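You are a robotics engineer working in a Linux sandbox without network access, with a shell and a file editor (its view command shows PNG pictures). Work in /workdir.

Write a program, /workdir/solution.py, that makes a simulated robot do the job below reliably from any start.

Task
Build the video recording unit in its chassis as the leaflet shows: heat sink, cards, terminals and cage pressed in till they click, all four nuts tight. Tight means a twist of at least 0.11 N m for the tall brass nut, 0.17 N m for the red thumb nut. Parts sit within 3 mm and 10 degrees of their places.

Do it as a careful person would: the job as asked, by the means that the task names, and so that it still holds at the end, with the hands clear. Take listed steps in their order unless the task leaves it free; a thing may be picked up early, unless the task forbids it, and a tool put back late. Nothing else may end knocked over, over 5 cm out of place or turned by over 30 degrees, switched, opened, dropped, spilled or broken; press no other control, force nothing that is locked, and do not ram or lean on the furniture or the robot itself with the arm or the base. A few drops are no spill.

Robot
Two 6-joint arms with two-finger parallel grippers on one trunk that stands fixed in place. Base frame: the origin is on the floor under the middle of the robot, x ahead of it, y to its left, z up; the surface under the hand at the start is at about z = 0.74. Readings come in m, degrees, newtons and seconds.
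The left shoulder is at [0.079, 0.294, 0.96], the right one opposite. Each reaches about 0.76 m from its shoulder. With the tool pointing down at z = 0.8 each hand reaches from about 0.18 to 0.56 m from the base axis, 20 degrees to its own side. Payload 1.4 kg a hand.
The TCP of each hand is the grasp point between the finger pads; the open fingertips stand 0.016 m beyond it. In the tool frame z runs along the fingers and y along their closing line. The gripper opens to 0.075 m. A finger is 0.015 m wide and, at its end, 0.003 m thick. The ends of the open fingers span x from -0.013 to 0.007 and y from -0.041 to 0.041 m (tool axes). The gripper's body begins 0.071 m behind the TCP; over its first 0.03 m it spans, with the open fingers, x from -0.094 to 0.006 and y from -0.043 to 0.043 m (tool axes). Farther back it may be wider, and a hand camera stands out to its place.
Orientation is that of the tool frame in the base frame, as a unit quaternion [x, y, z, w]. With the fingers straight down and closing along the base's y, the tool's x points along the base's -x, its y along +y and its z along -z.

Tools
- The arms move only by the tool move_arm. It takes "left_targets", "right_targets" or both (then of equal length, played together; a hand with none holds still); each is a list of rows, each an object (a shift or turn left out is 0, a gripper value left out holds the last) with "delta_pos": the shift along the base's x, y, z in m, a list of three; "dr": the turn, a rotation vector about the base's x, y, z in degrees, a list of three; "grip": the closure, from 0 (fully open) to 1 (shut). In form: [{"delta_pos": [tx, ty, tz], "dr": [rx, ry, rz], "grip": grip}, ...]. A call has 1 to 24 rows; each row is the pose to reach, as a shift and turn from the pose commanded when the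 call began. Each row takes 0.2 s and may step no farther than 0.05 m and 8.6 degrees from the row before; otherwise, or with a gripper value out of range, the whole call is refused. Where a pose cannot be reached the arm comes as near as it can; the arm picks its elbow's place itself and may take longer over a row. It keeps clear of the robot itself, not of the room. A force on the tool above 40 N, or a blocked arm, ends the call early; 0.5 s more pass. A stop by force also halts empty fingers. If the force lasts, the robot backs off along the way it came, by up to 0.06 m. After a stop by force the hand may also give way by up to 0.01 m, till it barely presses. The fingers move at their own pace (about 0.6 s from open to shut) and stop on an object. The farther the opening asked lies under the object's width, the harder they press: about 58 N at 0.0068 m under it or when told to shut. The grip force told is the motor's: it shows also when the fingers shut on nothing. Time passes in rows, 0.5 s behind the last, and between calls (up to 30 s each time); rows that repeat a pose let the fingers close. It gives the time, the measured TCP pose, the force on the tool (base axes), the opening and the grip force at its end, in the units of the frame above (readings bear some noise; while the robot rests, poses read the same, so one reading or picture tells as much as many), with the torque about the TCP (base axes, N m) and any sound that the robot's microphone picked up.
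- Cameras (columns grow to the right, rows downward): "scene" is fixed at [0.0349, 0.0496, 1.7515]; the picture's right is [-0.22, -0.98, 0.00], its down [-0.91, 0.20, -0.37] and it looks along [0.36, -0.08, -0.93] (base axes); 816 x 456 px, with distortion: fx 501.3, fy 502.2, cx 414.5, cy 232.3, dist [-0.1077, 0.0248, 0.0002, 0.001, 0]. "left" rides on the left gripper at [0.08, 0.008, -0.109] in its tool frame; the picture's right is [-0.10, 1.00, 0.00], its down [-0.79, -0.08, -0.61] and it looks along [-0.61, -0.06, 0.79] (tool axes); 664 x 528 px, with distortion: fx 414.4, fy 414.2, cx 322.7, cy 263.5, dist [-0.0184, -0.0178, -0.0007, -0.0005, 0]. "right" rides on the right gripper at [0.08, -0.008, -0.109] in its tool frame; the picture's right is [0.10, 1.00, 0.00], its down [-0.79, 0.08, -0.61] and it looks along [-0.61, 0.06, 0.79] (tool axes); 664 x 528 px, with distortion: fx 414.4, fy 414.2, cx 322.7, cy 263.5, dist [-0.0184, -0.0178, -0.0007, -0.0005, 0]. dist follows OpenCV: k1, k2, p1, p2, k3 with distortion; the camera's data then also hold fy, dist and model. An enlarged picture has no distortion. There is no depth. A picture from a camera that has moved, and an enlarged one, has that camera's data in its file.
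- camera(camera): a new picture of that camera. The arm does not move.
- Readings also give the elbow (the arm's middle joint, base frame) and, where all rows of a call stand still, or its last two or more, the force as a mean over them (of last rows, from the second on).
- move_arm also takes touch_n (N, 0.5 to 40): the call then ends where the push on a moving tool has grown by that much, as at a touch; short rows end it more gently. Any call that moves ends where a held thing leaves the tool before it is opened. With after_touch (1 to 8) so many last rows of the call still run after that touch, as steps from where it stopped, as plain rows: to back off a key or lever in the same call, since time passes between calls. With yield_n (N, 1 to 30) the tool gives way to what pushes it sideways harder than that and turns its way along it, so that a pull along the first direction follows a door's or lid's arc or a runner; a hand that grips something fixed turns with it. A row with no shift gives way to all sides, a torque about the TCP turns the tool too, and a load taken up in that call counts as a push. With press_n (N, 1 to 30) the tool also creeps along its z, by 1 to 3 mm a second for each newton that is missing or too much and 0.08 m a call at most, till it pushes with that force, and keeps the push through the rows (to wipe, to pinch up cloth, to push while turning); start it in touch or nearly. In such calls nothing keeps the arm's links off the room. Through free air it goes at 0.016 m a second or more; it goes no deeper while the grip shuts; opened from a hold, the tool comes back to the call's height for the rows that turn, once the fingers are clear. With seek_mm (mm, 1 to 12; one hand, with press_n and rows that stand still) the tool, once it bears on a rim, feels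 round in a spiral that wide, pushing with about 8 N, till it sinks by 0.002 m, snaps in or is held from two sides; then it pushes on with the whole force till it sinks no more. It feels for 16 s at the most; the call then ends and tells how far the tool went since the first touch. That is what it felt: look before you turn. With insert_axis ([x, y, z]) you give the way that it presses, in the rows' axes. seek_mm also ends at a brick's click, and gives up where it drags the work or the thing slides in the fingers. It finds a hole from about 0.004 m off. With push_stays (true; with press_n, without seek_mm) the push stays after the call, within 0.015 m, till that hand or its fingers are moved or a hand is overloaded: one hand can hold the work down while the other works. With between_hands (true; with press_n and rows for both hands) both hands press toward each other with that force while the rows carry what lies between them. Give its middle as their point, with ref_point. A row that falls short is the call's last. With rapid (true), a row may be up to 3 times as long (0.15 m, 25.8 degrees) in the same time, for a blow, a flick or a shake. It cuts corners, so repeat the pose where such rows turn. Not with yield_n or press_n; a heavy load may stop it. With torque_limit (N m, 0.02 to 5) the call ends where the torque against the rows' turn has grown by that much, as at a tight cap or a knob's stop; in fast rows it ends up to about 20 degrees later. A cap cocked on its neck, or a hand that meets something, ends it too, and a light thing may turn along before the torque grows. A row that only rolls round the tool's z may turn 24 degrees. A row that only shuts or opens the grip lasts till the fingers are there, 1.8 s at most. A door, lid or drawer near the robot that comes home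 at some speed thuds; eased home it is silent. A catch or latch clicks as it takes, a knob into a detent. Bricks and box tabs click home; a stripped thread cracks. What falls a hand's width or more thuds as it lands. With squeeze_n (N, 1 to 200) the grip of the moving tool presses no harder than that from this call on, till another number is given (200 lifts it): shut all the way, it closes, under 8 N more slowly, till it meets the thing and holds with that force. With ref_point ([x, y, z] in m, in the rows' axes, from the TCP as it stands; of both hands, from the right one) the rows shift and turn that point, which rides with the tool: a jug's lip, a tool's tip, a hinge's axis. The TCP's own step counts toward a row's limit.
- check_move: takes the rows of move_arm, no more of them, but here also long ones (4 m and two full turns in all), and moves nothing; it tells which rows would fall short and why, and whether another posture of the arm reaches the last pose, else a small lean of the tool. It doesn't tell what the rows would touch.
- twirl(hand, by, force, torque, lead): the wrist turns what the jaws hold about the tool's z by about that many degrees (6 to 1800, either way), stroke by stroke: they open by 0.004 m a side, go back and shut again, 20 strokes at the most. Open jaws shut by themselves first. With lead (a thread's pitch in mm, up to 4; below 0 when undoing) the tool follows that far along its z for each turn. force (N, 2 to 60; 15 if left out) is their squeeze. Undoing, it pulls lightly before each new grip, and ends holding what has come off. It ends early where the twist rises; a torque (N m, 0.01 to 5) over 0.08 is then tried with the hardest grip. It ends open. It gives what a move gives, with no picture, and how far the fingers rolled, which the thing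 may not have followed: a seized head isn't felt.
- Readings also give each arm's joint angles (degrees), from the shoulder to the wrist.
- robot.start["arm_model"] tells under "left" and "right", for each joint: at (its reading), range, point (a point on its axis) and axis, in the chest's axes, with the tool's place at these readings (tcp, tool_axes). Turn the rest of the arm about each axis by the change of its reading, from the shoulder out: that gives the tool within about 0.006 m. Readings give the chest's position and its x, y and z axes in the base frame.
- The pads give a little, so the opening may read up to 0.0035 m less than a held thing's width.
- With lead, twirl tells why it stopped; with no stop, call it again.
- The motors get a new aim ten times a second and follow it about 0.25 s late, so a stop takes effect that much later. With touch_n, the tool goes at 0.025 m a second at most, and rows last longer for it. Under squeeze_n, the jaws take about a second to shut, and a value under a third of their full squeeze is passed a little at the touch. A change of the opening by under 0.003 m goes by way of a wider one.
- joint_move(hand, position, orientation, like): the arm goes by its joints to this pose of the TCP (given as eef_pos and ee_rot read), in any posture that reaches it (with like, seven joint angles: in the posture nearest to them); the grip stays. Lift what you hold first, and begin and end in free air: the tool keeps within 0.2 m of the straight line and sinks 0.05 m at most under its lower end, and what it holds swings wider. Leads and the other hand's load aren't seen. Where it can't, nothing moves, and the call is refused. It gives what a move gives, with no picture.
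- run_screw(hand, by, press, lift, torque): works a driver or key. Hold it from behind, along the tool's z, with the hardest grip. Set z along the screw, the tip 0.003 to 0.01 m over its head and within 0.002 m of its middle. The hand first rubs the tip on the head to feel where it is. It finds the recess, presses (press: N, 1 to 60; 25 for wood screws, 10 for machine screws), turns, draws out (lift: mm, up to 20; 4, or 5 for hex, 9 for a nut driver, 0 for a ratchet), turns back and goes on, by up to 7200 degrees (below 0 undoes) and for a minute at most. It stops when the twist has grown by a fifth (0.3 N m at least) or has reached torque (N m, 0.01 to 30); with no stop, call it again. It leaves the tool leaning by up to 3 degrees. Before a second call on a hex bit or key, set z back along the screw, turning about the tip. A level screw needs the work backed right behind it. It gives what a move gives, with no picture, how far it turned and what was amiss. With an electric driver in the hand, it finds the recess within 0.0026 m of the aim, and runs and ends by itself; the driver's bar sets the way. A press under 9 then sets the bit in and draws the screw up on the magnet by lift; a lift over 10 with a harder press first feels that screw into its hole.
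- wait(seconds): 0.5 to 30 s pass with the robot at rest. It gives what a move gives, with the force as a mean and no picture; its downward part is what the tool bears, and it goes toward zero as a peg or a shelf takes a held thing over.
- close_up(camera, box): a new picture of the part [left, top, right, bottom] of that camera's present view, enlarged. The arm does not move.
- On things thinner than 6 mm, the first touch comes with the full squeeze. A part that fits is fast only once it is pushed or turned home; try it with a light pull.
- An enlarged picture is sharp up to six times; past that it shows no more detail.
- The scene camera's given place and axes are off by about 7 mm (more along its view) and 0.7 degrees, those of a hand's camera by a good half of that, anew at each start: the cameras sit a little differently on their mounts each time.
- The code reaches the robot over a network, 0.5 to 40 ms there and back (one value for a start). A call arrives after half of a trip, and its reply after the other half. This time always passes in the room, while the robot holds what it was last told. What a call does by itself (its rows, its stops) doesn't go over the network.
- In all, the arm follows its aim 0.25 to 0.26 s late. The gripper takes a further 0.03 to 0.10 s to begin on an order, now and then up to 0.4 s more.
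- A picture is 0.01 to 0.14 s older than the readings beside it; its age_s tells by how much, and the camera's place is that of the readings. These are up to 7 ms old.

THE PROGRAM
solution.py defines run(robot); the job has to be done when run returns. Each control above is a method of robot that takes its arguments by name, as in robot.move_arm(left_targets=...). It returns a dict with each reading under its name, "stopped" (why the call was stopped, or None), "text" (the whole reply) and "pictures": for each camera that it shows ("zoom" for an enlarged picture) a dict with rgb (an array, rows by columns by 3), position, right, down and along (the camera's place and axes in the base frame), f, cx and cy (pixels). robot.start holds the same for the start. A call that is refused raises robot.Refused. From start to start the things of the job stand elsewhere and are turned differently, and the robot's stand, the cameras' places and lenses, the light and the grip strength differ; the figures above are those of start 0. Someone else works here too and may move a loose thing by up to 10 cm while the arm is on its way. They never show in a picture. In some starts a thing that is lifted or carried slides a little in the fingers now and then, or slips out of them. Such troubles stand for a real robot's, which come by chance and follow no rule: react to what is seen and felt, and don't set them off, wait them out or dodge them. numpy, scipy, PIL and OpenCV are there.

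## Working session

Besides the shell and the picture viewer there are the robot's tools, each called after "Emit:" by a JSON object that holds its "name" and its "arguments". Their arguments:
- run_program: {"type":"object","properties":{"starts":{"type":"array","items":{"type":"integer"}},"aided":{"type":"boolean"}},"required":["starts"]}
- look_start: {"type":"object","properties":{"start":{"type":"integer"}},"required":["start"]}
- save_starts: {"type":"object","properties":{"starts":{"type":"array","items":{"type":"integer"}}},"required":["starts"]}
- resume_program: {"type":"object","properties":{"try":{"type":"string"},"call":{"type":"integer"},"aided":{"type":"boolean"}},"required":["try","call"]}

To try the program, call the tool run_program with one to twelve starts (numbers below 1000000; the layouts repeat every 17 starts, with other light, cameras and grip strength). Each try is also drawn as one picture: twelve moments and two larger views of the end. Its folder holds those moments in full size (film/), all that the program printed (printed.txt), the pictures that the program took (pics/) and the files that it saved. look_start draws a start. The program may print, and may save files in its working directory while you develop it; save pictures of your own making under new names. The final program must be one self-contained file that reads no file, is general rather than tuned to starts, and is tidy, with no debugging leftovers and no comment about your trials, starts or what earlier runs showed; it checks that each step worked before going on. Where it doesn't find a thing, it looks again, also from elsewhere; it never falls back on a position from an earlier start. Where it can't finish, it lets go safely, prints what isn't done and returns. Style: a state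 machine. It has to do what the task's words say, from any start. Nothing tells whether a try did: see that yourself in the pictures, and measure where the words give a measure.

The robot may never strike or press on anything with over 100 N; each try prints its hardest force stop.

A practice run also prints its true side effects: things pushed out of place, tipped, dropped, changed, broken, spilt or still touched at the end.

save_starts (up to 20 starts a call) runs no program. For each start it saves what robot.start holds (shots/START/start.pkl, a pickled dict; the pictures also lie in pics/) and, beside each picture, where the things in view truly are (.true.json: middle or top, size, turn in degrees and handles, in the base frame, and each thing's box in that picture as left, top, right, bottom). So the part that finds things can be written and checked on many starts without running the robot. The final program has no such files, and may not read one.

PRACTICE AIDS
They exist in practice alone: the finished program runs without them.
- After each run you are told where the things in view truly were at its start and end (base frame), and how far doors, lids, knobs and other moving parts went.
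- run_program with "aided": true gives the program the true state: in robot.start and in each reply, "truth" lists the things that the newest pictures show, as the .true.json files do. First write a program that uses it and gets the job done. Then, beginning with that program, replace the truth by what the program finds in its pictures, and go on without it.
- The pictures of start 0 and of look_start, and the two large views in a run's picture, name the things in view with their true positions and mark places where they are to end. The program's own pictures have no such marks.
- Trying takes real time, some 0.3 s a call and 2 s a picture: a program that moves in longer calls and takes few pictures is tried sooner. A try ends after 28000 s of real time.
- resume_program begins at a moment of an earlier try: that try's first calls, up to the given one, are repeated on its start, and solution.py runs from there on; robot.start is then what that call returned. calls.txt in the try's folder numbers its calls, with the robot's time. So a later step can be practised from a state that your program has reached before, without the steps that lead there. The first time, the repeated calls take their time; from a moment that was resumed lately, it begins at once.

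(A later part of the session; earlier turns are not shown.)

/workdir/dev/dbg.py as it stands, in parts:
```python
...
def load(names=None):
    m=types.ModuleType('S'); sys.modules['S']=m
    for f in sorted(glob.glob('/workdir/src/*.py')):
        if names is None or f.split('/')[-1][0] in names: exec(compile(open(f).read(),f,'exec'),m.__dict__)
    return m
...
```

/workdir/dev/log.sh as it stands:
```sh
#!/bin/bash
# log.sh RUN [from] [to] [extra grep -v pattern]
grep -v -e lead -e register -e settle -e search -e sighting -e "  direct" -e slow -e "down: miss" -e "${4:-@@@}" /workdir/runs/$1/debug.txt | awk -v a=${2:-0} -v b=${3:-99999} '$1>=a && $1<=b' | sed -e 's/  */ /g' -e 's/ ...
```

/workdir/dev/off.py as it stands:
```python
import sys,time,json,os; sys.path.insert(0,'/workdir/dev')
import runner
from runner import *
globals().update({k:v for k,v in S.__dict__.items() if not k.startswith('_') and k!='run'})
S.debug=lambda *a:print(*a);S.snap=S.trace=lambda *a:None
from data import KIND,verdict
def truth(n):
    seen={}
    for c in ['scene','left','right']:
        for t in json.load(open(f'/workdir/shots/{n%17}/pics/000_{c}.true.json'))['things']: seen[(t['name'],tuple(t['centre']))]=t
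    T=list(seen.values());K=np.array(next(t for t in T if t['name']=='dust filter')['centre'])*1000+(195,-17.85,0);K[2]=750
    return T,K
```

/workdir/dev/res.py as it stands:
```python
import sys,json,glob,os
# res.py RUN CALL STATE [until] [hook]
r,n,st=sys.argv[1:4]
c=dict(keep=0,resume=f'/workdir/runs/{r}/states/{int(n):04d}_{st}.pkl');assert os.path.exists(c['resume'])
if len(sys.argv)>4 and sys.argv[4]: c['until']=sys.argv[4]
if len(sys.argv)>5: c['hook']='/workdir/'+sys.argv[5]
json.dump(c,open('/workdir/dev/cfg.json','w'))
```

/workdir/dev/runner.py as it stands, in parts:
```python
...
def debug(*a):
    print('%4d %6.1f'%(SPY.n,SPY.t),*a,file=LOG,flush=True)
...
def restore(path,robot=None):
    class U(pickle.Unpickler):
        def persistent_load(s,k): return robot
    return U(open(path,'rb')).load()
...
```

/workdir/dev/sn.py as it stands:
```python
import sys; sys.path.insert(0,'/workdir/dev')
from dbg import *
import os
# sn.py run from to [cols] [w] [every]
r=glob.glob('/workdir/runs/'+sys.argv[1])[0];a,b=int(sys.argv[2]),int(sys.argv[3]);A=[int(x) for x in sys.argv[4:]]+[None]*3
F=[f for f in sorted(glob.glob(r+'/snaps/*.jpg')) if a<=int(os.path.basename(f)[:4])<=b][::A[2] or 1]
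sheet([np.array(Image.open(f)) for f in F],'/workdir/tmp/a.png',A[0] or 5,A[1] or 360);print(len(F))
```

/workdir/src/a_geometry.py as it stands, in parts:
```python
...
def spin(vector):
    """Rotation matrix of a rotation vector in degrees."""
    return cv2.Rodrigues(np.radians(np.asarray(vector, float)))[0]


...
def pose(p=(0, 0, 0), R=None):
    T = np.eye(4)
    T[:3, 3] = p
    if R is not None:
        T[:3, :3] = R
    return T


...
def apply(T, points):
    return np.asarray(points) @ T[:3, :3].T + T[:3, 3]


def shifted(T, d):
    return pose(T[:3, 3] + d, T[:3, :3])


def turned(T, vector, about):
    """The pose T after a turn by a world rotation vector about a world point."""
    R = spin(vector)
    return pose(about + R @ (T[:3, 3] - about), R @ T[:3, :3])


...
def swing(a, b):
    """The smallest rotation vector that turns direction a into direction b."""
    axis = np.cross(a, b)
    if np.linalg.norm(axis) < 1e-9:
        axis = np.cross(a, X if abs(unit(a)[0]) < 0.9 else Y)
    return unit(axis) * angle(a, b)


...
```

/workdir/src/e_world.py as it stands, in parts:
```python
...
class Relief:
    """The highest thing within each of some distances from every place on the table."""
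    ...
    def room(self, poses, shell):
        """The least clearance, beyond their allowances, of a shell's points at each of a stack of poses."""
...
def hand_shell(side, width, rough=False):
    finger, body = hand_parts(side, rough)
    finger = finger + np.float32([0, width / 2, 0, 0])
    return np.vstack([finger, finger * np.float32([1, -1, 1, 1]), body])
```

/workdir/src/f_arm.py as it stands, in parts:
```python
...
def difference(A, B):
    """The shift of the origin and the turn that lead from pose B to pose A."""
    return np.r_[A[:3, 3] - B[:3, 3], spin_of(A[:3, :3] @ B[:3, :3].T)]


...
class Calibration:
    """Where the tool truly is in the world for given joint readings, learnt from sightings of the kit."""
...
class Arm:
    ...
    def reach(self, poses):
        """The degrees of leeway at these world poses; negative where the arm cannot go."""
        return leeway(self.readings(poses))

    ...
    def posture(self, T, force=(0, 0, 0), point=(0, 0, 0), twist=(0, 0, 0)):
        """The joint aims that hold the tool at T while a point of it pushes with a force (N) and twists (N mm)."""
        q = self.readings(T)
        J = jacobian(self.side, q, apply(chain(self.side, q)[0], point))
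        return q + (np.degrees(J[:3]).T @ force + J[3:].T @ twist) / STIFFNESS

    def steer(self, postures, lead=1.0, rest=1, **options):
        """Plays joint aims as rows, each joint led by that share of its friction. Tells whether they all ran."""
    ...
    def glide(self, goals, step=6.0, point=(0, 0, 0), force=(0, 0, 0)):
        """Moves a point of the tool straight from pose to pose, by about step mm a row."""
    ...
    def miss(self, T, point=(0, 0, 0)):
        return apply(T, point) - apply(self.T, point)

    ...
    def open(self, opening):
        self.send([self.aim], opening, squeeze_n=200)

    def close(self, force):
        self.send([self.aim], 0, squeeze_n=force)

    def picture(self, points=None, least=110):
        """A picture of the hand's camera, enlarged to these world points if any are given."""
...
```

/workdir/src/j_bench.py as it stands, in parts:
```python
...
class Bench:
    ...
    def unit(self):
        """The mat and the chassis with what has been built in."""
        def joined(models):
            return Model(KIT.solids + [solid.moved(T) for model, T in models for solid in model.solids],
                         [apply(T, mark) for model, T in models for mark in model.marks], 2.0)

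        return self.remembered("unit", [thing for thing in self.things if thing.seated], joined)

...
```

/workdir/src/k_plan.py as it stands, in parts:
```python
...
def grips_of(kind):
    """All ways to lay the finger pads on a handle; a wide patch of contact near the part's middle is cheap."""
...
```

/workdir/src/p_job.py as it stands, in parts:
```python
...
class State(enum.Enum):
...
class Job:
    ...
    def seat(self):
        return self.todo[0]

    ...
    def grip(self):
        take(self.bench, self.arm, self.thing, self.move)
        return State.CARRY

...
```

```bash
cd /workdir && echo 15; dev/log.sh 019_start15 50 400 "at grip" | grep -v -e "closed" | cut -c1-150; echo 11; dev/log.sh 019_start11 50 400 "at grip" | grep -e "==" -e push -e seen -e closed -e seated -e TROUBLE -e GIVE| cut -c1-130 | head -24
```

```text
15
 53 75.8 == lid [0. 0. 17.]
 53 75.8 plan 1.5 right w26 lean 9>9 onto seat [9. -224. 41.] > [0. 0. 17.]
 57 84.5 seen 0.72 c0.86 s0.72 moved [2.8 2.2]
 67 96.9 held 0.51 n732 moved [0.5 -0.8 -0.5 -1. 0.8 0.3]
 71 100.9 held 0.57 n732 moved [0.2 -0.1 -0.1 0.3 -1.2 0.]
 72 104.0 lowered [1.8 -0.7 2.5]
 73 104.7 push 3: off [1. 0.4 1.4] turn [-0.2 -0.6 0.2] F [3. 0.4 1.5] w 28.2 
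 75 104.7 held 0.57 n731 moved [-0.2 -0. 0.2 -0.1 0. 0.1]
 75 104.7 seen at [1. -0.1 0.9 -0.3 -0.7 -0.]
 82 110.8 seated 0.60 n699 off [1. -0.8 0.1 -1.5 -0.8 0.3]
 82 110.8 == red nut [53. -24.5 84.]
 82 110.8 plan 2.5 right w24 lean 27>27 onto seat [-275. -103. -3.] > [53. -24. 84.]
 85 116.2 seen 0.84 c0.87 s1.00 moved [1.8 0.4]
 93 127.3 held 0.90 n174 moved [-0.5 0.1 1.8 -0.3 -0.1 -0.2]
 94 129.7 lowered [0.1 -0. -1.3]
 95 130.6 push 3: off [-0.3 -0.2 -2.5] turn [0.2 0.5 -0.1] F [-9.3 -3.7 0.3] w 22.7 
 97 130.6 held 0.84 n173 moved [-0.1 -0. 0.3 -0.3 -0.1 0.2]
 97 130.6 seen at [0.8 -1. 3.5 0.3 0. 0.]
 97 130.6 ranges [[64, -4]] {'centre': [0.493, 0.004, 0.761], 'yaw': -84.0, 'tilt': 0, 'foot_top_z': [0.75, 0.772]}
 98 132.2 stroke 0 off [0.4 0.9 0.3 0.2 -0.3 0.2] F [-2.8 -1. 2.3] M [0.03 -0.01 0.04] w 22.7 sq 27.2 
 100 132.2 held 0.84 n174 moved [0. -0. 0. -0.1 -0. 0.1]
 100 132.2 nut at [1. -0.9 3.5] tilt 0.5 {'centre': [0.493, 0.004, 0.761], 'yaw': -84.0, 'tilt': 0, 'foot_top_z': [0.75, 0.772]}
 105 144.0 stroke 1 off [1.4 0.4 -1.4 0.3 0.2 0.1] F [8.8 3.3 4.5] M [0.09 0.07 -0.01] w 22.9 sq 12.3 
 107 144.0 held 0.81 n178 moved [-1.8 -1.1 -1. 2. -0.8 2.9]
 107 144.0 nut at [1.9 -1.2 3.] tilt 0.6 {'centre': [0.493, 0.004, 0.761], 'yaw': -84.0, 'tilt': 0, 'foot_top_z': [0.75, 0.772]}
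 112 155.9 stroke 2 off [-0. 1.9 -1. 0.4 -0.1 0.1] F [-3.2 -1.2 -0.4] M [-0.04 -0.02 0.02] w 23.1 sq 12.2 
 114 155.9 held 0.82 n178 moved [-0.9 -1.2 -0.1 1.8 -0.3 3.]
 114 155.9 nut at [0.6 0.1 3.8] tilt 0.3 {'centre': [0.493, 0.004, 0.761], 'yaw': -84.0, 'tilt': 0, 'foot_top_z': [0.75, 0.772]}
 119 167.8 stroke 3 off [-0.9 0.6 -1.1 -0.1 0.4 0.2] F [-3.1 -1.4 0.7] M [0.02 -0.06 0.05] w 23.6 sq 13.5 
 121 167.8 held 0.86 n186 moved [-1.7 -0.5 -0.8 0.3 -0.6 1.5]
 121 167.8 nut at [0.5 -0.1 3.7] tilt 0.4 {'centre': [0.493, 0.004, 0.761], 'yaw': -84.0, 'tilt': 0, 'foot_top_z': [0.75, 0.772]}
 126 179.8 stroke 4 off [0.2 1.5 -0.2 0.1 0.1 0.1] F [5.6 2.2 2.8] M [0.09 -0.05 0.08] w 22.9 sq 13.4 
 128 179.8 held 0.87 n178 moved [-0.6 -0.8 0.2 1.3 -0.2 2.4]
 128 179.8 nut at [1.1 -0.9 3.] tilt 0.3 {'centre': [0.493, 0.004, 0.761], 'yaw': -84.0, 'tilt': 0, 'foot_top_z': [0.75, 0.772]}
 133 191.8 stroke 5 off [0.8 1.6 -1.6 0.7 -0. 0.1] F [-3.5 -2.3 2.2] M [0.15 -0.04 0.03] w 22.6 sq 13.8 
 135 191.8 held 0.81 n179 moved [-0.8 -1.2 0.1 2.5 -0.6 2.6]
 135 191.8 nut at [1.4 -1.2 2.4] tilt 0.6 {'centre': [0.493, 0.004, 0.761], 'yaw': -84.0, 'tilt': 0, 'foot_top_z': [0.75, 0.772]}
 140 204.0 stroke 6 off [1.4 1.5 -0.9 0.2 -0.2 -0.2] F [-3.4 -2.8 0.5] M [0.16 -0.05 0.01] w 23.3 sq 15.5 
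 142 204.0 held 0.45 n215 moved [-2. -1. 0.4 3.3 -1.6 1.8]
 142 204.0 nut at [3.3 -0.8 1.7] tilt 2.6 {'centre': [0.493, 0.004, 0.761], 'yaw': -84.0, 'tilt': 0, 'foot_top_z': [0.75, 0.772]}
 147 216.2 stroke 7 off [0.1 0.8 -1.7 0.4 -0.3 0.3] F [-2.9 -1.1 3.4] M [0.05 0. 0.05] w 23.2 sq 10.9 
 149 216.2 held 0.76 n191 moved [-1.9 -0.9 -0.3 2.1 -0.8 1.6]
 149 216.2 nut at [1.7 -1.3 2.] tilt 1.2 {'centre': [0.493, 0.004, 0.761], 'yaw': -84.0, 'tilt': 0, 'foot_top_z': [0.75, 0.772]}
 154 228.0 stroke 8 off [1.7 1.5 -1.5 0.4 -0.2 0.2] F [2.4 2.3 5.2] M [0.01 0.04 0.09] w 22.7 sq 9.4 
 156 228.0 held 0.72 n175 moved [-1.2 -1.3 -0.5 3.6 -1.8 3.]
 156 228.0 nut at [2.9 -1.7 1.3] tilt 2.3 {'centre': [0.493, 0.004, 0.761], 'yaw': -84.0, 'tilt': 0, 'foot_top_z': [0.75, 0.772]}
 161 240.1 stroke 9 off [1.7 1.4 -1.5 0.7 0.1 0.2] F [-3.4 -2.5 2.6] M [-0.03 -0.05 0.01] w 22.6 sq 10.8 
 163 240.1 held 0.72 n175 moved [-1.2 -1.4 -0.5 3.7 -2. 3.2]
 163 240.1 nut at [3. -1.6 1.2] tilt 2.1 {'centre': [0.493, 0.004, 0.761], 'yaw': -84.0, 'tilt': 0, 'foot_top_z': [0.75, 0.772]}
 168 251.9 stroke 10 off [2.1 1.8 -2.1 1. -0.3 -0.1] F [-10.6 -4. 2.5] M [0.12 -0.08 0.01] w 23.0 sq 12.5 
 170 251.9 held 0.69 n197 moved [-1.2 -1.4 -0.6 4. -1.9 1.9]
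 170 251.9 nut at [2.9 -1.4 1.] tilt 2.6 {'centre': [0.493, 0.004, 0.761], 'yaw': -84.0, 'tilt': 0, 'foot_top_z': [0.75, 0.772]}
 175 264.3 stroke 11 off [1.1 1.9 -1.6 0.6 -0.1 -0.] F [-3.1 -1.5 3.] M [0.01 0. 0.04] w 23.0 sq 11.5 
 177 264.3 held 0.72 n187 moved [-1.7 -1.2 -1.6 3.3 -1.9 2.2]
 177 264.3 nut at [2.6 -1.6 1.] tilt 2.1 {'centre': [0.493, 0.004, 0.761], 'yaw': -84.0, 'tilt': 0, 'foot_top_z': [0.75, 0.772]}
 182 276.1 stroke 12 off [1.2 1.1 -1.2 0.4 -0.2 0.5] F [-2.4 -2.1 0.] M [0.09 0.01 0.04] w 23.0 sq 9.5 
 184 276.1 held 0.83 n179 moved [-1.3 -1.4 -1.2 2.4 -0.4 4.2]
 184 276.1 nut at [1.7 -0.9 1.5] tilt 0.5 {'centre': [0.493, 0.004, 0.761], 'yaw': -84.0, 'tilt': 0, 'foot_top_z': [0.75, 0.772]}
 189 287.8 stroke 13 off [1.5 1.6 -1.7 0.8 -0.1 0.2] F [-1.6 -1.4 1.9] M [-0.01 -0.06 0.] w 22.9 sq 10.2 
 191 287.8 held 0.71 n179 moved [-1.2 -1.5 -0.5 3.5 -1.4 3.]
 191 287.8 nut at [2.4 -1.5 0.9] tilt 1.7 {'centre': [0.493, 0.004, 0.761], 'yaw': -84.0, 'tilt': 0, 'foot_top_z': [0.75, 0.772]}
 197 292.2 seated 0.79 n250 off [0.6 -1.1 1.3 0.9 -1.5 -0.]
 197 292.2 == fan [-48. 40. 5.]
 197 292.2 no plan
 197 292.2 GIVE UP fan
 197 292.2 end done pics 80 cpu 53
11
 61 101.8 == cage [0. -60. 5.]
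 64 107.0 seen 0.73 c0.90 s0.96 moved [0.8 0.2]
 67 112.5 closed: width 3.4 of 3.8 squeeze 31.9 miss [0.8 0.5 1.]
 76 124.0 push 3: off [-1.1 0.4 9.2] turn [0.2 -0.1 0.4] F [7.5 4.8 5.5] w 3.4 
 78 124.0 seen at [-2.3 0.3 9.1 -0.1 1.4 0.4]
 81 128.2 seen at [0.6 -0.1 0.8 -0.1 0. -0.2]
 87 133.5 seated 0.67 n1374 off [0.2 -0.3 0.4 0. -0.2 -0.2]
 87 133.5 == lid [0. 0. 17.]
 90 139.1 seen 0.59 c0.85 s0.32 moved [7.2 3.]
 93 142.4 seen 0.58 c0.85 s0.32 moved [1.6 0.6]
 96 147.3 closed: width 27.9 of 26.0 squeeze 27.0 miss [0.6 0.5 0.6]
 107 161.0 push 3: off [5.3 5. 16.8] turn [1.4 -1.5 -0.1] F [6.2 2.7 5.4] w 27.9 
 109 161.0 seen at [6.3 0.1 16.7 -1.9 -2.4 0.6]
 112 165.2 seen at [11.1 2.9 18. -0.1 -2.3 0.]
 112 165.2 TROUBLE in lower: the lid does not go in
 123 177.8 push 3: off [-2.2 4.8 14.4] turn [1.7 0.1 0.2] F [2. 0.7 4.1] w 27.9 
 125 177.8 seen at [-2.3 5.3 14.3 1.6 0.2 0.2]
 128 181.8 seen at [-1.4 -3.7 1.9 -0.8 -0. 0.2]
 128 181.8 TROUBLE in lower: the lid does not go in
 138 193.5 push 3: off [0.6 4.3 14.] turn [1.6 0. -0.3] F [-9. -3.2 1.6] w 27.9 
 140 193.5 seen at [0.2 3.6 14. 1.3 0.3 -0.3]
 143 197.6 seen at [-0.7 -4. 1.8 -1. -0. 0.]
 143 197.6 TROUBLE in lower: the lid does not go in
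 144 199.4 GIVE UP lid
```

```bash
cd /workdir && echo 10; dev/log.sh 019_start10 50 400 "at grip" | grep -e "==" -e "snap" -e "seen" -e plan -e seated -e TROUBLE -e GIVE -e SNAP -e '!!'| cut -c1-130;  echo 8; dev/log.sh 019_start8 50 400 "at grip" | grep -e "==" -e "snap" -e "seen at" -e seated -e TROUBLE -e GIVE -e SNAP -e '!!'| cut -c1-130; python dev/sn.py 019_start12 151 203 4 440 | tail -1
```

```text
10
 51 73.2 seen at [-0.5 0.9 0.7 0.2 0.2 -0.]
 57 79.3 seated 0.70 n1349 off [-0.4 0.6 0.9 0.5 0.1 0.2]
 57 79.3 == power card [20. 77. 10.6]
 57 79.3 plan 15.1 left w42 lean 9>9 onto ground [-119. 72. 5.] > [-157. 362. -5.]
 60 86.3 seen 0.83 c0.77 s1.00 moved [0.4 0.4]
 72 104.7 plan 6.4 left w42 lean 33>57 onto seat [-157. 378. -5.] > [20. 77. 11.]
 75 106.6 seen 0.90 c0.73 s1.00 moved [3.1 0.8]
 75 106.6 plan 5.9 left w42 lean 33>57 onto seat [-158. 375. -4.] > [20. 77. 11.]
 78 108.3 seen 0.90 c0.73 s1.00 moved [0.5 0.2]
 93 126.6 seen at [0.7 1. 7.1 -0.6 -0.1 0.4]
 96 130.9 seen at [-0.1 0.9 6.8 -0.1 0.2 0.5]
 96 130.9 TROUBLE in lower: the power card does not go in
 104 138.1 seen at [2.2 1.8 8. 0. -0.7 0.1]
 107 142.3 seen at [0.8 -0.1 6.8 -0.1 -0. -0.2]
 111 145.7 push 15: off [-1. -0.2 -2.8] turn [0.4 0.1 -0.] F [0.8 2.4 14.8] w 41.1 snap
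 117 150.1 seated 0.80 n387 off [0.9 0.3 0.8 -0.3 -0.3 -0.3]
 117 150.1 == memory card [-28. 27. 10.6]
 117 150.1 plan 1.0 left w4 lean 21>21 onto seat [-75. 168. 14.] > [-28. 27. 11.]
 120 154.8 seen 0.84 c0.74 s0.75 moved [0.2 0.2]
 132 169.9 seen at [-0.2 -2. 5.4 -0.6 0.5 -0.4]
 137 174.2 push 18: off [-3.3 -3.4 -3.3] turn [-0.6 0.5 -0.4] F [-0.6 2.2 14.6] w 3.8 snap
 143 179.2 seated 0.88 n457 off [-0.3 -3.6 -2.3 -1.2 -0.3 -0.]
 143 179.2 == terminal [46. 57. 10.6]
 143 179.2 plan 3.3 left w10 lean 15>15 onto seat [-208. 68. 9.] > [46. 57. 11.]
 146 184.8 seen 0.82 c0.85 s1.00 moved [1.4 0.1]
 158 200.6 push 3: off [-0. -0.1 0.5] turn [0.1 0.2 -0.1] F [6.3 -2.2 3.6] w 9.4 snap
 160 200.6 seen at [0.3 -0. 0.6 -0.1 -0.2 0.2]
 167 206.4 seated 0.87 n442 off [0.2 0.1 0.9 0.7 -0.3 0.5]
 167 206.4 == fan [-48. 40. 5.]
 167 206.4 plan 0.6 left w40 lean 3>3 onto seat [-97. 216. 20.] > [-48. 40. 5.]
 170 210.8 seen 0.63 c0.82 s1.00 moved [0.7 0.6]
 184 228.0 seen at [1.7 0.1 -1.4 0.1 -0.6 0.]
 190 232.8 seated 0.70 n283 off [1.2 0.3 -1.3 0.5 0.7 0.1]
 190 232.8 == filter [-58. 40. 5.]
 190 232.8 plan 0.5 left w3 lean 0>0 onto seat [-195. 18. 28.] > [-58. 40. 5.]
 193 238.8 seen 0.77 c0.83 s0.97 moved [0.7 0.5]
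 208 256.7 seen at [-0.9 2. -0.7 2.1 0.2 -2.3]
 214 261.7 seated 0.79 n394 off [-0.9 0.9 0.5 1.6 0.8 -1.4]
8
 71 107.0 seen at [-10.5 -2.1 13.8 0.2 7. 1.5]
 74 111.9 seen at [3.6 -0.5 8.2 0.3 2.3 0.4]
 76 113.9 push 9: off [-1.4 -1.5 -1.5] turn [-0.9 0.4 0.3] F [-4.4 -1.1 14.5] w 3.3 snap
 83 119.9 seated 0.68 n1354 off [0.6 -0.2 0.5 -0. -0.2 -0.4]
 83 119.9 == disk [0. -44. 7.3]
 106 145.5 seen at [-1.6 0.4 1. 0.9 0.3 -0.1]
 112 150.6 seated 0.74 n211 off [1.5 0.2 -0.4 0.1 -0.5 0.1]
 112 150.6 == board [10. 35. 9.]
 131 180.6 seen at [-0.6 0.8 0.8 0.2 -0.4 -0.]
 138 186.8 seated 0.56 n1106 off [0. -0.4 0.6 0.2 -0.1 -0.4]
 138 186.8 == heat sink [6. 39. 11.5]
 156 210.8 push 3: off [0.4 0.3 -0.8] turn [0.1 -0.2 -0.4] F [-2.6 0.6 2.3] w 31.1 snap
 158 210.8 seen at [0.7 -0.1 0.9 0.2 0.1 -0.5]
 164 215.9 seated 0.90 n1201 off [0.4 0. 0.5 0.4 -0.1 -0.4]
 164 215.9 == power card [20. 77. 10.6]
 178 239.5 seen at [3.6 -2.6 6.6 -0.7 -0.2 0.4]
 181 244.7 seen at [-1.1 -1.5 4.1 -0.2 -0.1 -0.]
 185 248.7 push 15: off [-3.7 -0.8 -6.4] turn [0.6 0.3 0.1] F [6.4 -0.3 12.1] w 40.9 snap
 191 253.8 seated 0.61 n330 off [0.4 -1.6 -2.8 0.9 -0.6 0.4]
13
```

View /workdir/tmp/a.png

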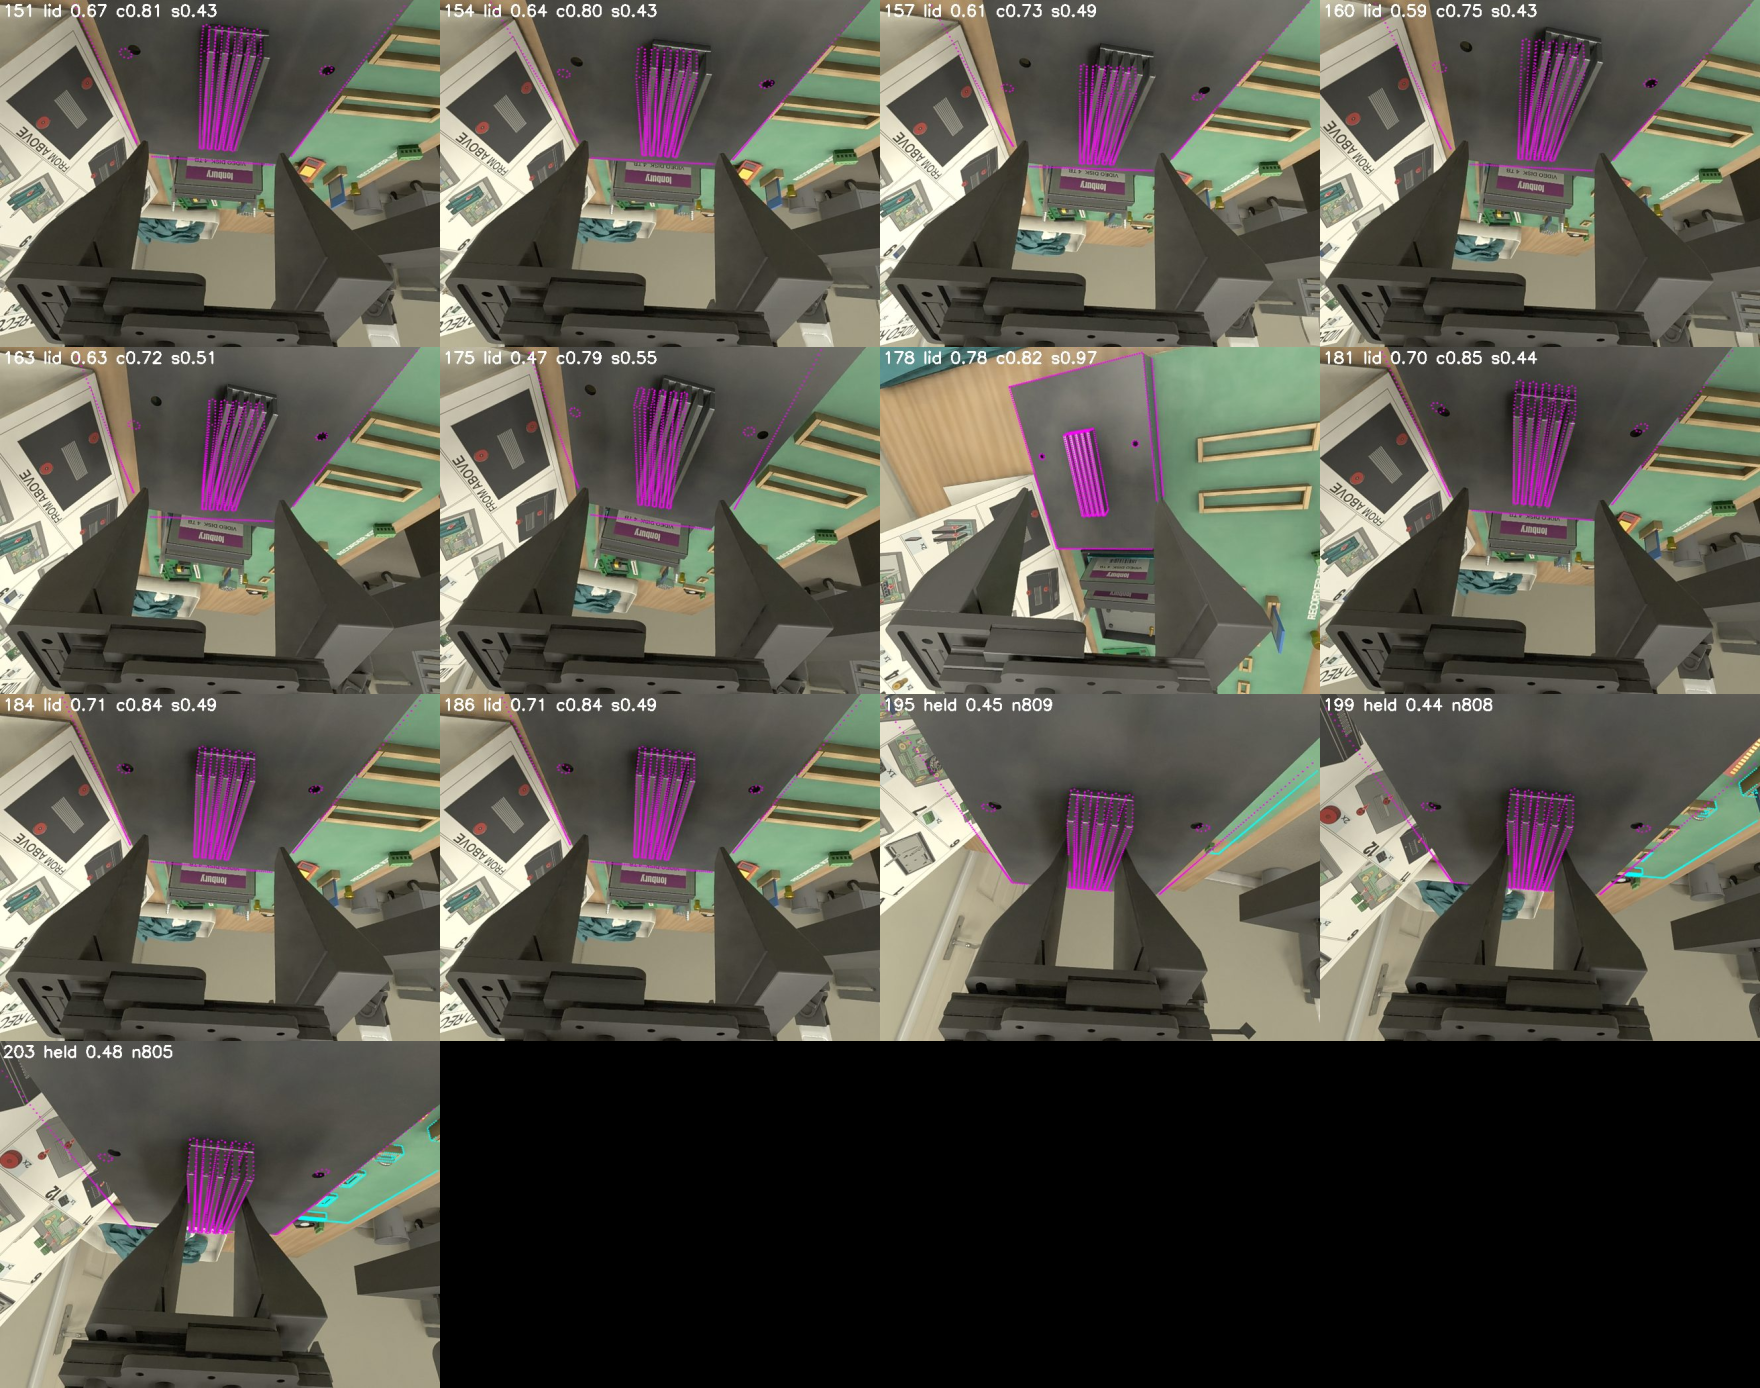

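```bash
cd /workdir
cat > tmp/h7.py <<'E'
def truth(place):
    T=[t for t in getattr(SPY,'last_truth',[]) if ('nut' in t['name'])]
    K=job.bench.trunk
    t=min(T,key=lambda t:np.linalg.norm(apply(K,1000*np.array(t['centre']))-place),default=None)
    return t and (t['centre'],t['yaw'],t['tilt'],t['foot_top_z'])
def tighten():
    arm=job.arm;b=job.bench;seat=job.seat.place;nut=arm.T@arm.load.T;w=job.move.width;load=arm.load
    nut=pose((*seat[:2],nut[2,3]),spin(swing(nut[:3,2],Z))@nut[:3,:3]);grip=inv(arm.load.T)
    debug('grip',grip[:3,3].round(1),'head in tool',apply(load.T,(0,0,17.5)).round(1))
    tool=shifted(nut@grip,-3*Z);c=unit(tool[:3,1]*(1,1,0));u=np.cross(Z,c);head=apply(inv(tool),nut[:3,3]+17.5*Z)
    arm.steer([arm.q],0);arm.open(w+3);arm.load=None;arm.glide([tool])
    def look(tag):
        arm.picture();debug(tag,truth(seat),'off',(-arm.miss(tool,head)).round(1),'F',arm.force,'M',arm.moment,'w %.1f sq %.1f'%(arm.width,arm.squeeze),arm.heard)
    def roll(n,N,s,half):
        P=[]
        for k in range(n):
            sign=(-1,1)[k%2]
            for x in [-1]+list(np.linspace(-1,1,half)): P.append(arm.posture(shifted(tool,sign*(1.5*c+x*s*u)),sign*N*c,head))
        P.append(arm.posture(tool))
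        arm.steer(P,1.0,0)
    look('start')
    for n,N,s,half in ((2,2,4,4),(2,3.5,4,4),(4,3.5,4,3),(4,3.5,5.5,4),(4,2,5.5,4),(4,5,5.5,4))+((4,3.5,5.5,4),)*5:
        roll(n,N,s,half);look(f'roll {n} {N} {s} {half}')
    def at_(a): return turned(tool,a*Z,nut[:3,3])
    for sq in (10,10,10,15,15,15,22,22,22,30,30,30,45,45,58,58):
        arm.open(w+4);arm.glide([at_(8)]);arm.close(sq);m0=arm.moment
        arm.steer([arm.posture(at_(a)) for a in np.arange(5,-8,-3)],1.0,2)
        look(f'sq {sq} turn {difference(arm.T,at_(-7))[3:].round(1)} m0 {m0[2]}')
        if 'crack' in arm.heard: break
    arm.load=load
    return State.RELEASE
S.Job.tighten=lambda self:tighten()
E
python dev/res.py 019_start6 106 tighten "job.state.value=='release'" tmp/h7.py
```

```text
(no output)
```

Emit:
{"name": "resume_program", "arguments": {"try": "019_start6", "call": 106, "aided": true}}

```text
start 6: the program ran to its end; ended at 296 s after 106 calls; force stops 0; side effects: nvr board nut is still touched; picture: runs/020_start6/film.png
truly, at the start (base frame, m): main board middle [0.542, 0.217, 0.765], turned -90.0 degrees; coin cell middle [0.339, 0.065, 0.76], turned -90.0 degrees; cooling fan middle [0.268, 0.188, 0.77], turned -16.0 degrees; dust filter middle [0.315, 0.005, 0.778], turned -90.0 degrees; video disk middle [0.35, -0.17, 0.785], turned -90.0 degrees; video disk middle [0.35, -0.235, 0.785], turned -90.0 degrees; recorder lid middle [0.518, -0.238, 0.791], turned -90.0 degrees; tall brass nut middle [0.299, 0.073, 0.761], turned -145.0 degrees; tall brass nut middle [0.376, 0.042, 0.761], turned -106.0 degrees; heat sink middle [0.352, 0.289, 0.756], turned 83.0 degrees; memory card middle [0.435, 0.155, 0.764], turned -90.0 degrees;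 power card middle [0.245, -0.049, 0.748], turned 5.0 degrees; alarm terminal middle [0.463, 0.214, 0.759], turned 105.0 degrees; alarm terminal middle [0.235, 0.165, 0.745], turned -95.0 degrees; disk cage middle [0.35, -0.085, 0.77], turned -90.0 degrees; red thumb nut middle [0.322, -0.363, 0.754], turned 146.0 degrees
truly, at the end (base frame, m): main board middle [0.52, 0.023, 0.767], turned -90.0 degrees; coin cell middle [0.339, 0.065, 0.76], turned -90.0 degrees; cooling fan middle [0.268, 0.188, 0.77], turned -16.0 degrees; dust filter middle [0.315, 0.005, 0.778], turned -90.0 degrees; video disk middle [0.35, -0.17, 0.785], turned -90.0 degrees; video disk middle [0.35, -0.235, 0.785], turned -90.0 degrees; recorder lid middle [0.518, -0.238, 0.791], turned -90.0 degrees; tall brass nut middle [0.539, -0.017, 0.776], turned -43.0 degrees; tall brass nut middle [0.376, 0.042, 0.761], turned -106.0 degrees; memory card middle [0.435, 0.155, 0.764], turned -90.0 degrees; power card middle [0.245, -0.049, 0.748], turned 5.0 degrees; alarm terminal middle [0.235, 0.165, 0.745], turned -95.0 degrees; disk cage middle [0.35, -0.085, 0.77], turned -90.0 degrees; red thumb nut middle [0.322, -0.363, 0.754], turned 146.0 degrees; red thumb nut middle [0.259, -0.208, 0.757], turned 179.0 degrees; recorder chassis middle [0.509, -0.012, 0.797], turned -90.0 degrees
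calls 212 t 296.3 pics 28
```

```bash
cd /workdir; dev/log.sh 020_start6
```

```text
 106 156.2 grip [10.4 -0. 22.8] head in tool [-6.4 -0.1 9.7]
 110 159.2 start ([0.54, -0.017, 0.777], -90.0, 0, [0.766, 0.788]) off [1.5 -1.3 2.5] F [2. -0.8 -0.9] M [0.01 0.03 0.03] w 19.1 sq 0.1 
 112 162.0 roll 2 2 4 4 ([0.54, -0.017, 0.777], -91.0, 0, [0.766, 0.788]) off [1.2 -0.1 2.4] F [-2.5 1. 0.4] M [-0.01 -0.02 0.] w 19.1 sq 0.1 
 114 165.1 roll 2 3.5 4 4 ([0.54, -0.017, 0.777], -91.0, 0, [0.766, 0.788]) off [1.6 -0.6 1.6] F [-5.1 2. 1.] M [-0.05 -0.04 0.02] w 19.1 sq 0.0 
 116 169.6 roll 4 3.5 4 3 ([0.54, -0.017, 0.777], -89.0, 0, [0.766, 0.788]) off [-0. 0.1 0.2] F [-2. 1.1 0.2] M [-0.03 -0.07 0.02] w 19.1 sq 0.1 
 118 175.0 roll 4 3.5 5.5 4 ([0.54, -0.017, 0.777], -92.0, 0, [0.766, 0.788]) off [-0.1 1.3 -0.1] F [-2.8 0.7 0.1] M [0.01 -0.09 0.01] w 19.1 sq 0.1 
 120 179.8 roll 4 2 5.5 4 ([0.54, -0.017, 0.777], -103.0, 0, [0.766, 0.788]) off [2. -2.2 1.3] F [2.6 -1.5 -0.5] M [0. 0.04 -0.03] w 19.1 sq 0.1 
 122 185.1 roll 4 5 5.5 4 ([0.539, -0.018, 0.777], -113.0, 0, [0.766, 0.788]) off [3.6 -3.2 6.] F [-1.9 0.8 0.3] M [-0.01 -0.02 -0.04] w 19.1 sq 0.1 
 124 190.5 roll 4 3.5 5.5 4 ([0.539, -0.018, 0.777], -122.0, 0, [0.766, 0.788]) off [2.7 -1.5 2.9] F [-3.8 2.9 0.4] M [-0.02 -0.05 -0.01] w 19.1 sq 0.0 
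 126 195.8 roll 4 3.5 5.5 4 ([0.539, -0.018, 0.777], -132.0, 0, [0.766, 0.788]) off [2.7 -3.2 5.] F [-2.6 1. 0.1] M [-0.04 -0.04 -0.02] w 19.1 sq 0.0 
 128 201.2 roll 4 3.5 5.5 4 ([0.539, -0.017, 0.777], -144.0, 0, [0.766, 0.788]) off [2.5 -0.6 3.4] F [1.9 -2.3 -0.2] M [0.02 0.01 0.05] w 19.1 sq 0.1 
 130 206.6 roll 4 3.5 5.5 4 ([0.539, -0.017, 0.777], -153.0, 0, [0.766, 0.788]) off [0.2 1. -0.8] F [-7. 3.6 1.2] M [-0.02 -0.06 0.] w 19.1 sq 0.1 
 132 212.0 roll 4 3.5 5.5 4 ([0.54, -0.017, 0.777], -164.0, 0, [0.766, 0.788]) off [1.6 -4.1 4.5] F [-4.5 2.8 1.4] M [0.01 0.03 -0.04] w 19.1 sq 0.1 
 137 217.9 sq 10 turn [-0.3 -0.4 0.1] m0 0.02 ([0.54, -0.017, 0.777], -180.0, 0, [0.766, 0.788]) off [1.8 -1.5 1.9] F [-1.4 -0.4 0.4] M [0.01 0.02 -0.01] w 15.4 sq 10.6 
 142 223.4 sq 10 turn [0.3 0.3 0.2] m0 -0.05 ([0.54, -0.017, 0.777], 166.0, 0, [0.766, 0.788]) off [0.1 0.7 0.3] F [-2.7 1.3 1.9] M [-0.01 -0.02 0.01] w 15.8 sq 7.6 
 147 228.7 sq 10 turn [0.1 0.1 0.2] m0 0.01 ([0.54, -0.017, 0.777], 151.0, 0, [0.766, 0.788]) off [0.4 0.2 -1.4] F [-2.2 0.4 0.3] M [-0.04 -0.02 0.02] w 15.4 sq 13.2 
 152 233.8 sq 15 turn [0.2 -0.1 0.1] m0 -0.04 ([0.54, -0.017, 0.776], 136.0, 0, [0.765, 0.787]) off [0. 0.3 -1.3] F [-3.1 0.7 0.5] M [-0.08 0. 0.02] w 15.2 sq 14.6 
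 157 239.1 sq 15 turn [0.3 0.3 0.3] m0 -0.04 ([0.54, -0.017, 0.776], 121.0, 0, [0.765, 0.787]) off [-0.6 1. -3.4] F [-1.7 0.7 0.3] M [-0.03 0.05 -0.01] w 14.8 sq 14.3 
 162 244.8 sq 15 turn [0.2 -0.1 0.1] m0 -0.05 ([0.54, -0.017, 0.776], 107.0, 0, [0.765, 0.787]) off [0.4 0.6 -2.7] F [-1.5 0.6 0.1] M [-0.05 -0.02 0.] w 15.4 sq 14.3 
 167 249.9 sq 22 turn [0.2 0.3 0.1] m0 -0.05 ([0.54, -0.017, 0.776], 91.0, 0, [0.765, 0.787]) off [0.2 0.7 -2.2] F [-3. 1.1 0.5] M [-0.01 -0.03 0.04] w 14.8 sq 20.2 
 172 255.0 sq 22 turn [0.2 0.2 0.1] m0 0.01 ([0.54, -0.017, 0.776], 77.0, 0, [0.765, 0.787]) off [-0. 0.7 -1.6] F [-1.3 0.1 -0.9] M [0.01 -0.03 0.01] w 15.3 sq 18.7 
 177 260.1 sq 22 turn [0.1 0.3 -0.] m0 -0.03 ([0.54, -0.017, 0.776], 62.0, 0, [0.765, 0.787]) off [-0.3 1.1 -2.2] F [-1.2 -0.2 0.7] M [0. 0. 0.04] w 14.8 sq 20.0 
 182 265.2 sq 30 turn [0.2 0.4 0.2] m0 0.05 ([0.54, -0.017, 0.776], 47.0, 0, [0.765, 0.787]) off [-0.1 1.2 -2.8] F [-1.6 1.2 -1.] M [-0.06 0.07 0.04] w 14.9 sq 30.8 
 187 270.3 sq 30 turn [0.2 0.4 -0.1] m0 -0.06 ([0.54, -0.017, 0.776], 31.0, 0, [0.765, 0.787]) off [0.2 0.7 -2.6] F [-0.5 -1.7 0.7] M [0. -0.03 0.06] w 14.6 sq 29.7 
 192 275.4 sq 30 turn [0.1 0.2 0.2] m0 -0.01 ([0.54, -0.017, 0.776], 16.0, 0, [0.765, 0.787]) off [0.3 0.8 -1.9] F [-2.1 1.2 0.] M [0.01 -0.02 0.03] w 15.1 sq 30.4 
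 197 280.9 sq 45 turn [0. 0.2 0.6] m0 0.0 ([0.54, -0.017, 0.776], 0.0, 0, [0.765, 0.787]) off [-0.2 0.7 -1.8] F [-2.2 0.8 1.4] M [-0.05 0.07 0.04] w 14.7 sq 44.8 
 202 286.0 sq 45 turn [-0.3 0. 0.4] m0 -0.04 ([0.539, -0.017, 0.776], -14.0, 0, [0.765, 0.787]) off [-0.1 0.1 -1.] F [-1.8 0.7 0.1] M [-0.06 0.04 -0.01] w 14.7 sq 43.3 
 207 291.1 sq 58 turn [0.1 0.4 0.5] m0 -0.01 ([0.54, -0.017, 0.776], -29.0, 0, [0.765, 0.787]) off [-0.4 0.6 -2.6] F [1.9 -1.7 0.8] M [0. -0.01 0.05] w 14.8 sq 51.3 
 212 296.3 sq 58 turn [-0.2 0.1 0.2] m0 -0.02 ([0.539, -0.017, 0.776], -43.0, 0, [0.765, 0.787]) off [0.4 0.4 -2.7] F [-6.2 2.4 -0.2] M [-0.15 -0.02 0.06] w 14.9 sq 52.1 
 212 296.3 end release pics 28 cpu 3
```

```bash
cd /workdir
cat > tmp/u2.py <<'E'
import sys; sys.path.insert(0,'/workdir/dev')
from off import *
job=restore('runs/012_start0/end.pkl')
for off in [(0,0),(50,50),(50,-100),(-100,100),(0,-100),(0,-50),(-50,0)]:
    kit=pose((560+off[0],-13+off[1],750));line=[]
    for a in job.arms.values():
        a.calibration=Calibration(a.side,kit);a.calibration.errors[6:9]=0;a.local=HERE
    for kind,places,things in (('brass nut',[(*s,11.6) for s in STUDS],[(MODELS['board'],pose((10,35,10)))]),('red nut',[(*s,87) for s in POSTS],[(MODELS['lid'],pose((0,0,20)))])):
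        rel=Relief(things+[(TRUNK,inv(kit))]);G=grips_of(kind);w=G.width[0]
        for p in places:
            best=(0,)
            yaws=np.arange(0,720,3);N=np.array([pose(p,spin(a*Z)) for a in yaws[:120]])
            for side,arm in job.arms.items():
                for i in np.flatnonzero((G.poses[:,2,2]<-0.3)&(G.poses[:,1,1]>0)&(G.cost<3.5)):
                    tools=N@G.poses[i];free=arm.reach(tools)>1
                    if free.sum()*3<=best[0]: continue
                    free[free]=rel.room(tools[free],hand_shell(side,w+3,True))>0.3
                    if free.sum()*3<=best[0]: continue
                    free[free]=rel.room(tools[free],hand_shell(side,w+3))>0.3
                    e=np.flatnonzero(np.diff(np.r_[0,free,free,0])).reshape(-1,2)
                    if len(e) and 3*(np.ptp(e,axis=1).max()-1)>best[0]: best=(int(3*(np.ptp(e,axis=1).max()-1)),side[0],int(round(np.degrees(np.arctan2(-G.poses[i][0,2],-G.poses[i][2,2])))),int(yaws[e[np.ptp(e,axis=1).argmax()][0]]))
            line.append(best)
    print(off,*line,flush=True)
E
OMP_NUM_THREADS=1 python tmp/u2.py
```

```text
(0, 0) (90, 'l', -42, 285) (162, 'l', -45, 252) (111, 'r', -54, 330) (162, 'r', -48, 309)
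(50, 50) (66, 'l', -42, 303) (147, 'l', -54, 267) (69, 'l', -54, 300) (138, 'l', -69, 261)
(50, -100) (48, 'r', -42, 327) (120, 'r', -42, 327) (102, 'r', -54, 324) (159, 'r', -42, 300)
(-100, 100) (111, 'l', -42, 264) (231, 'l', 0, 225) (171, 'l', -24, 246) (237, 'l', 6, 207)
(0, -100) (66, 'r', -42, 309) (153, 'r', -42, 312) (129, 'r', -54, 312) (228, 'r', -3, 267)
(0, -50) (60, 'l', -45, 294) (147, 'l', -54, 255) (120, 'r', -54, 321) (225, 'r', -9, 273)
(-50, 0) (111, 'l', -42, 264) (225, 'l', -6, 219) (135, 'r', -54, 321) (228, 'r', 0, 279)
```

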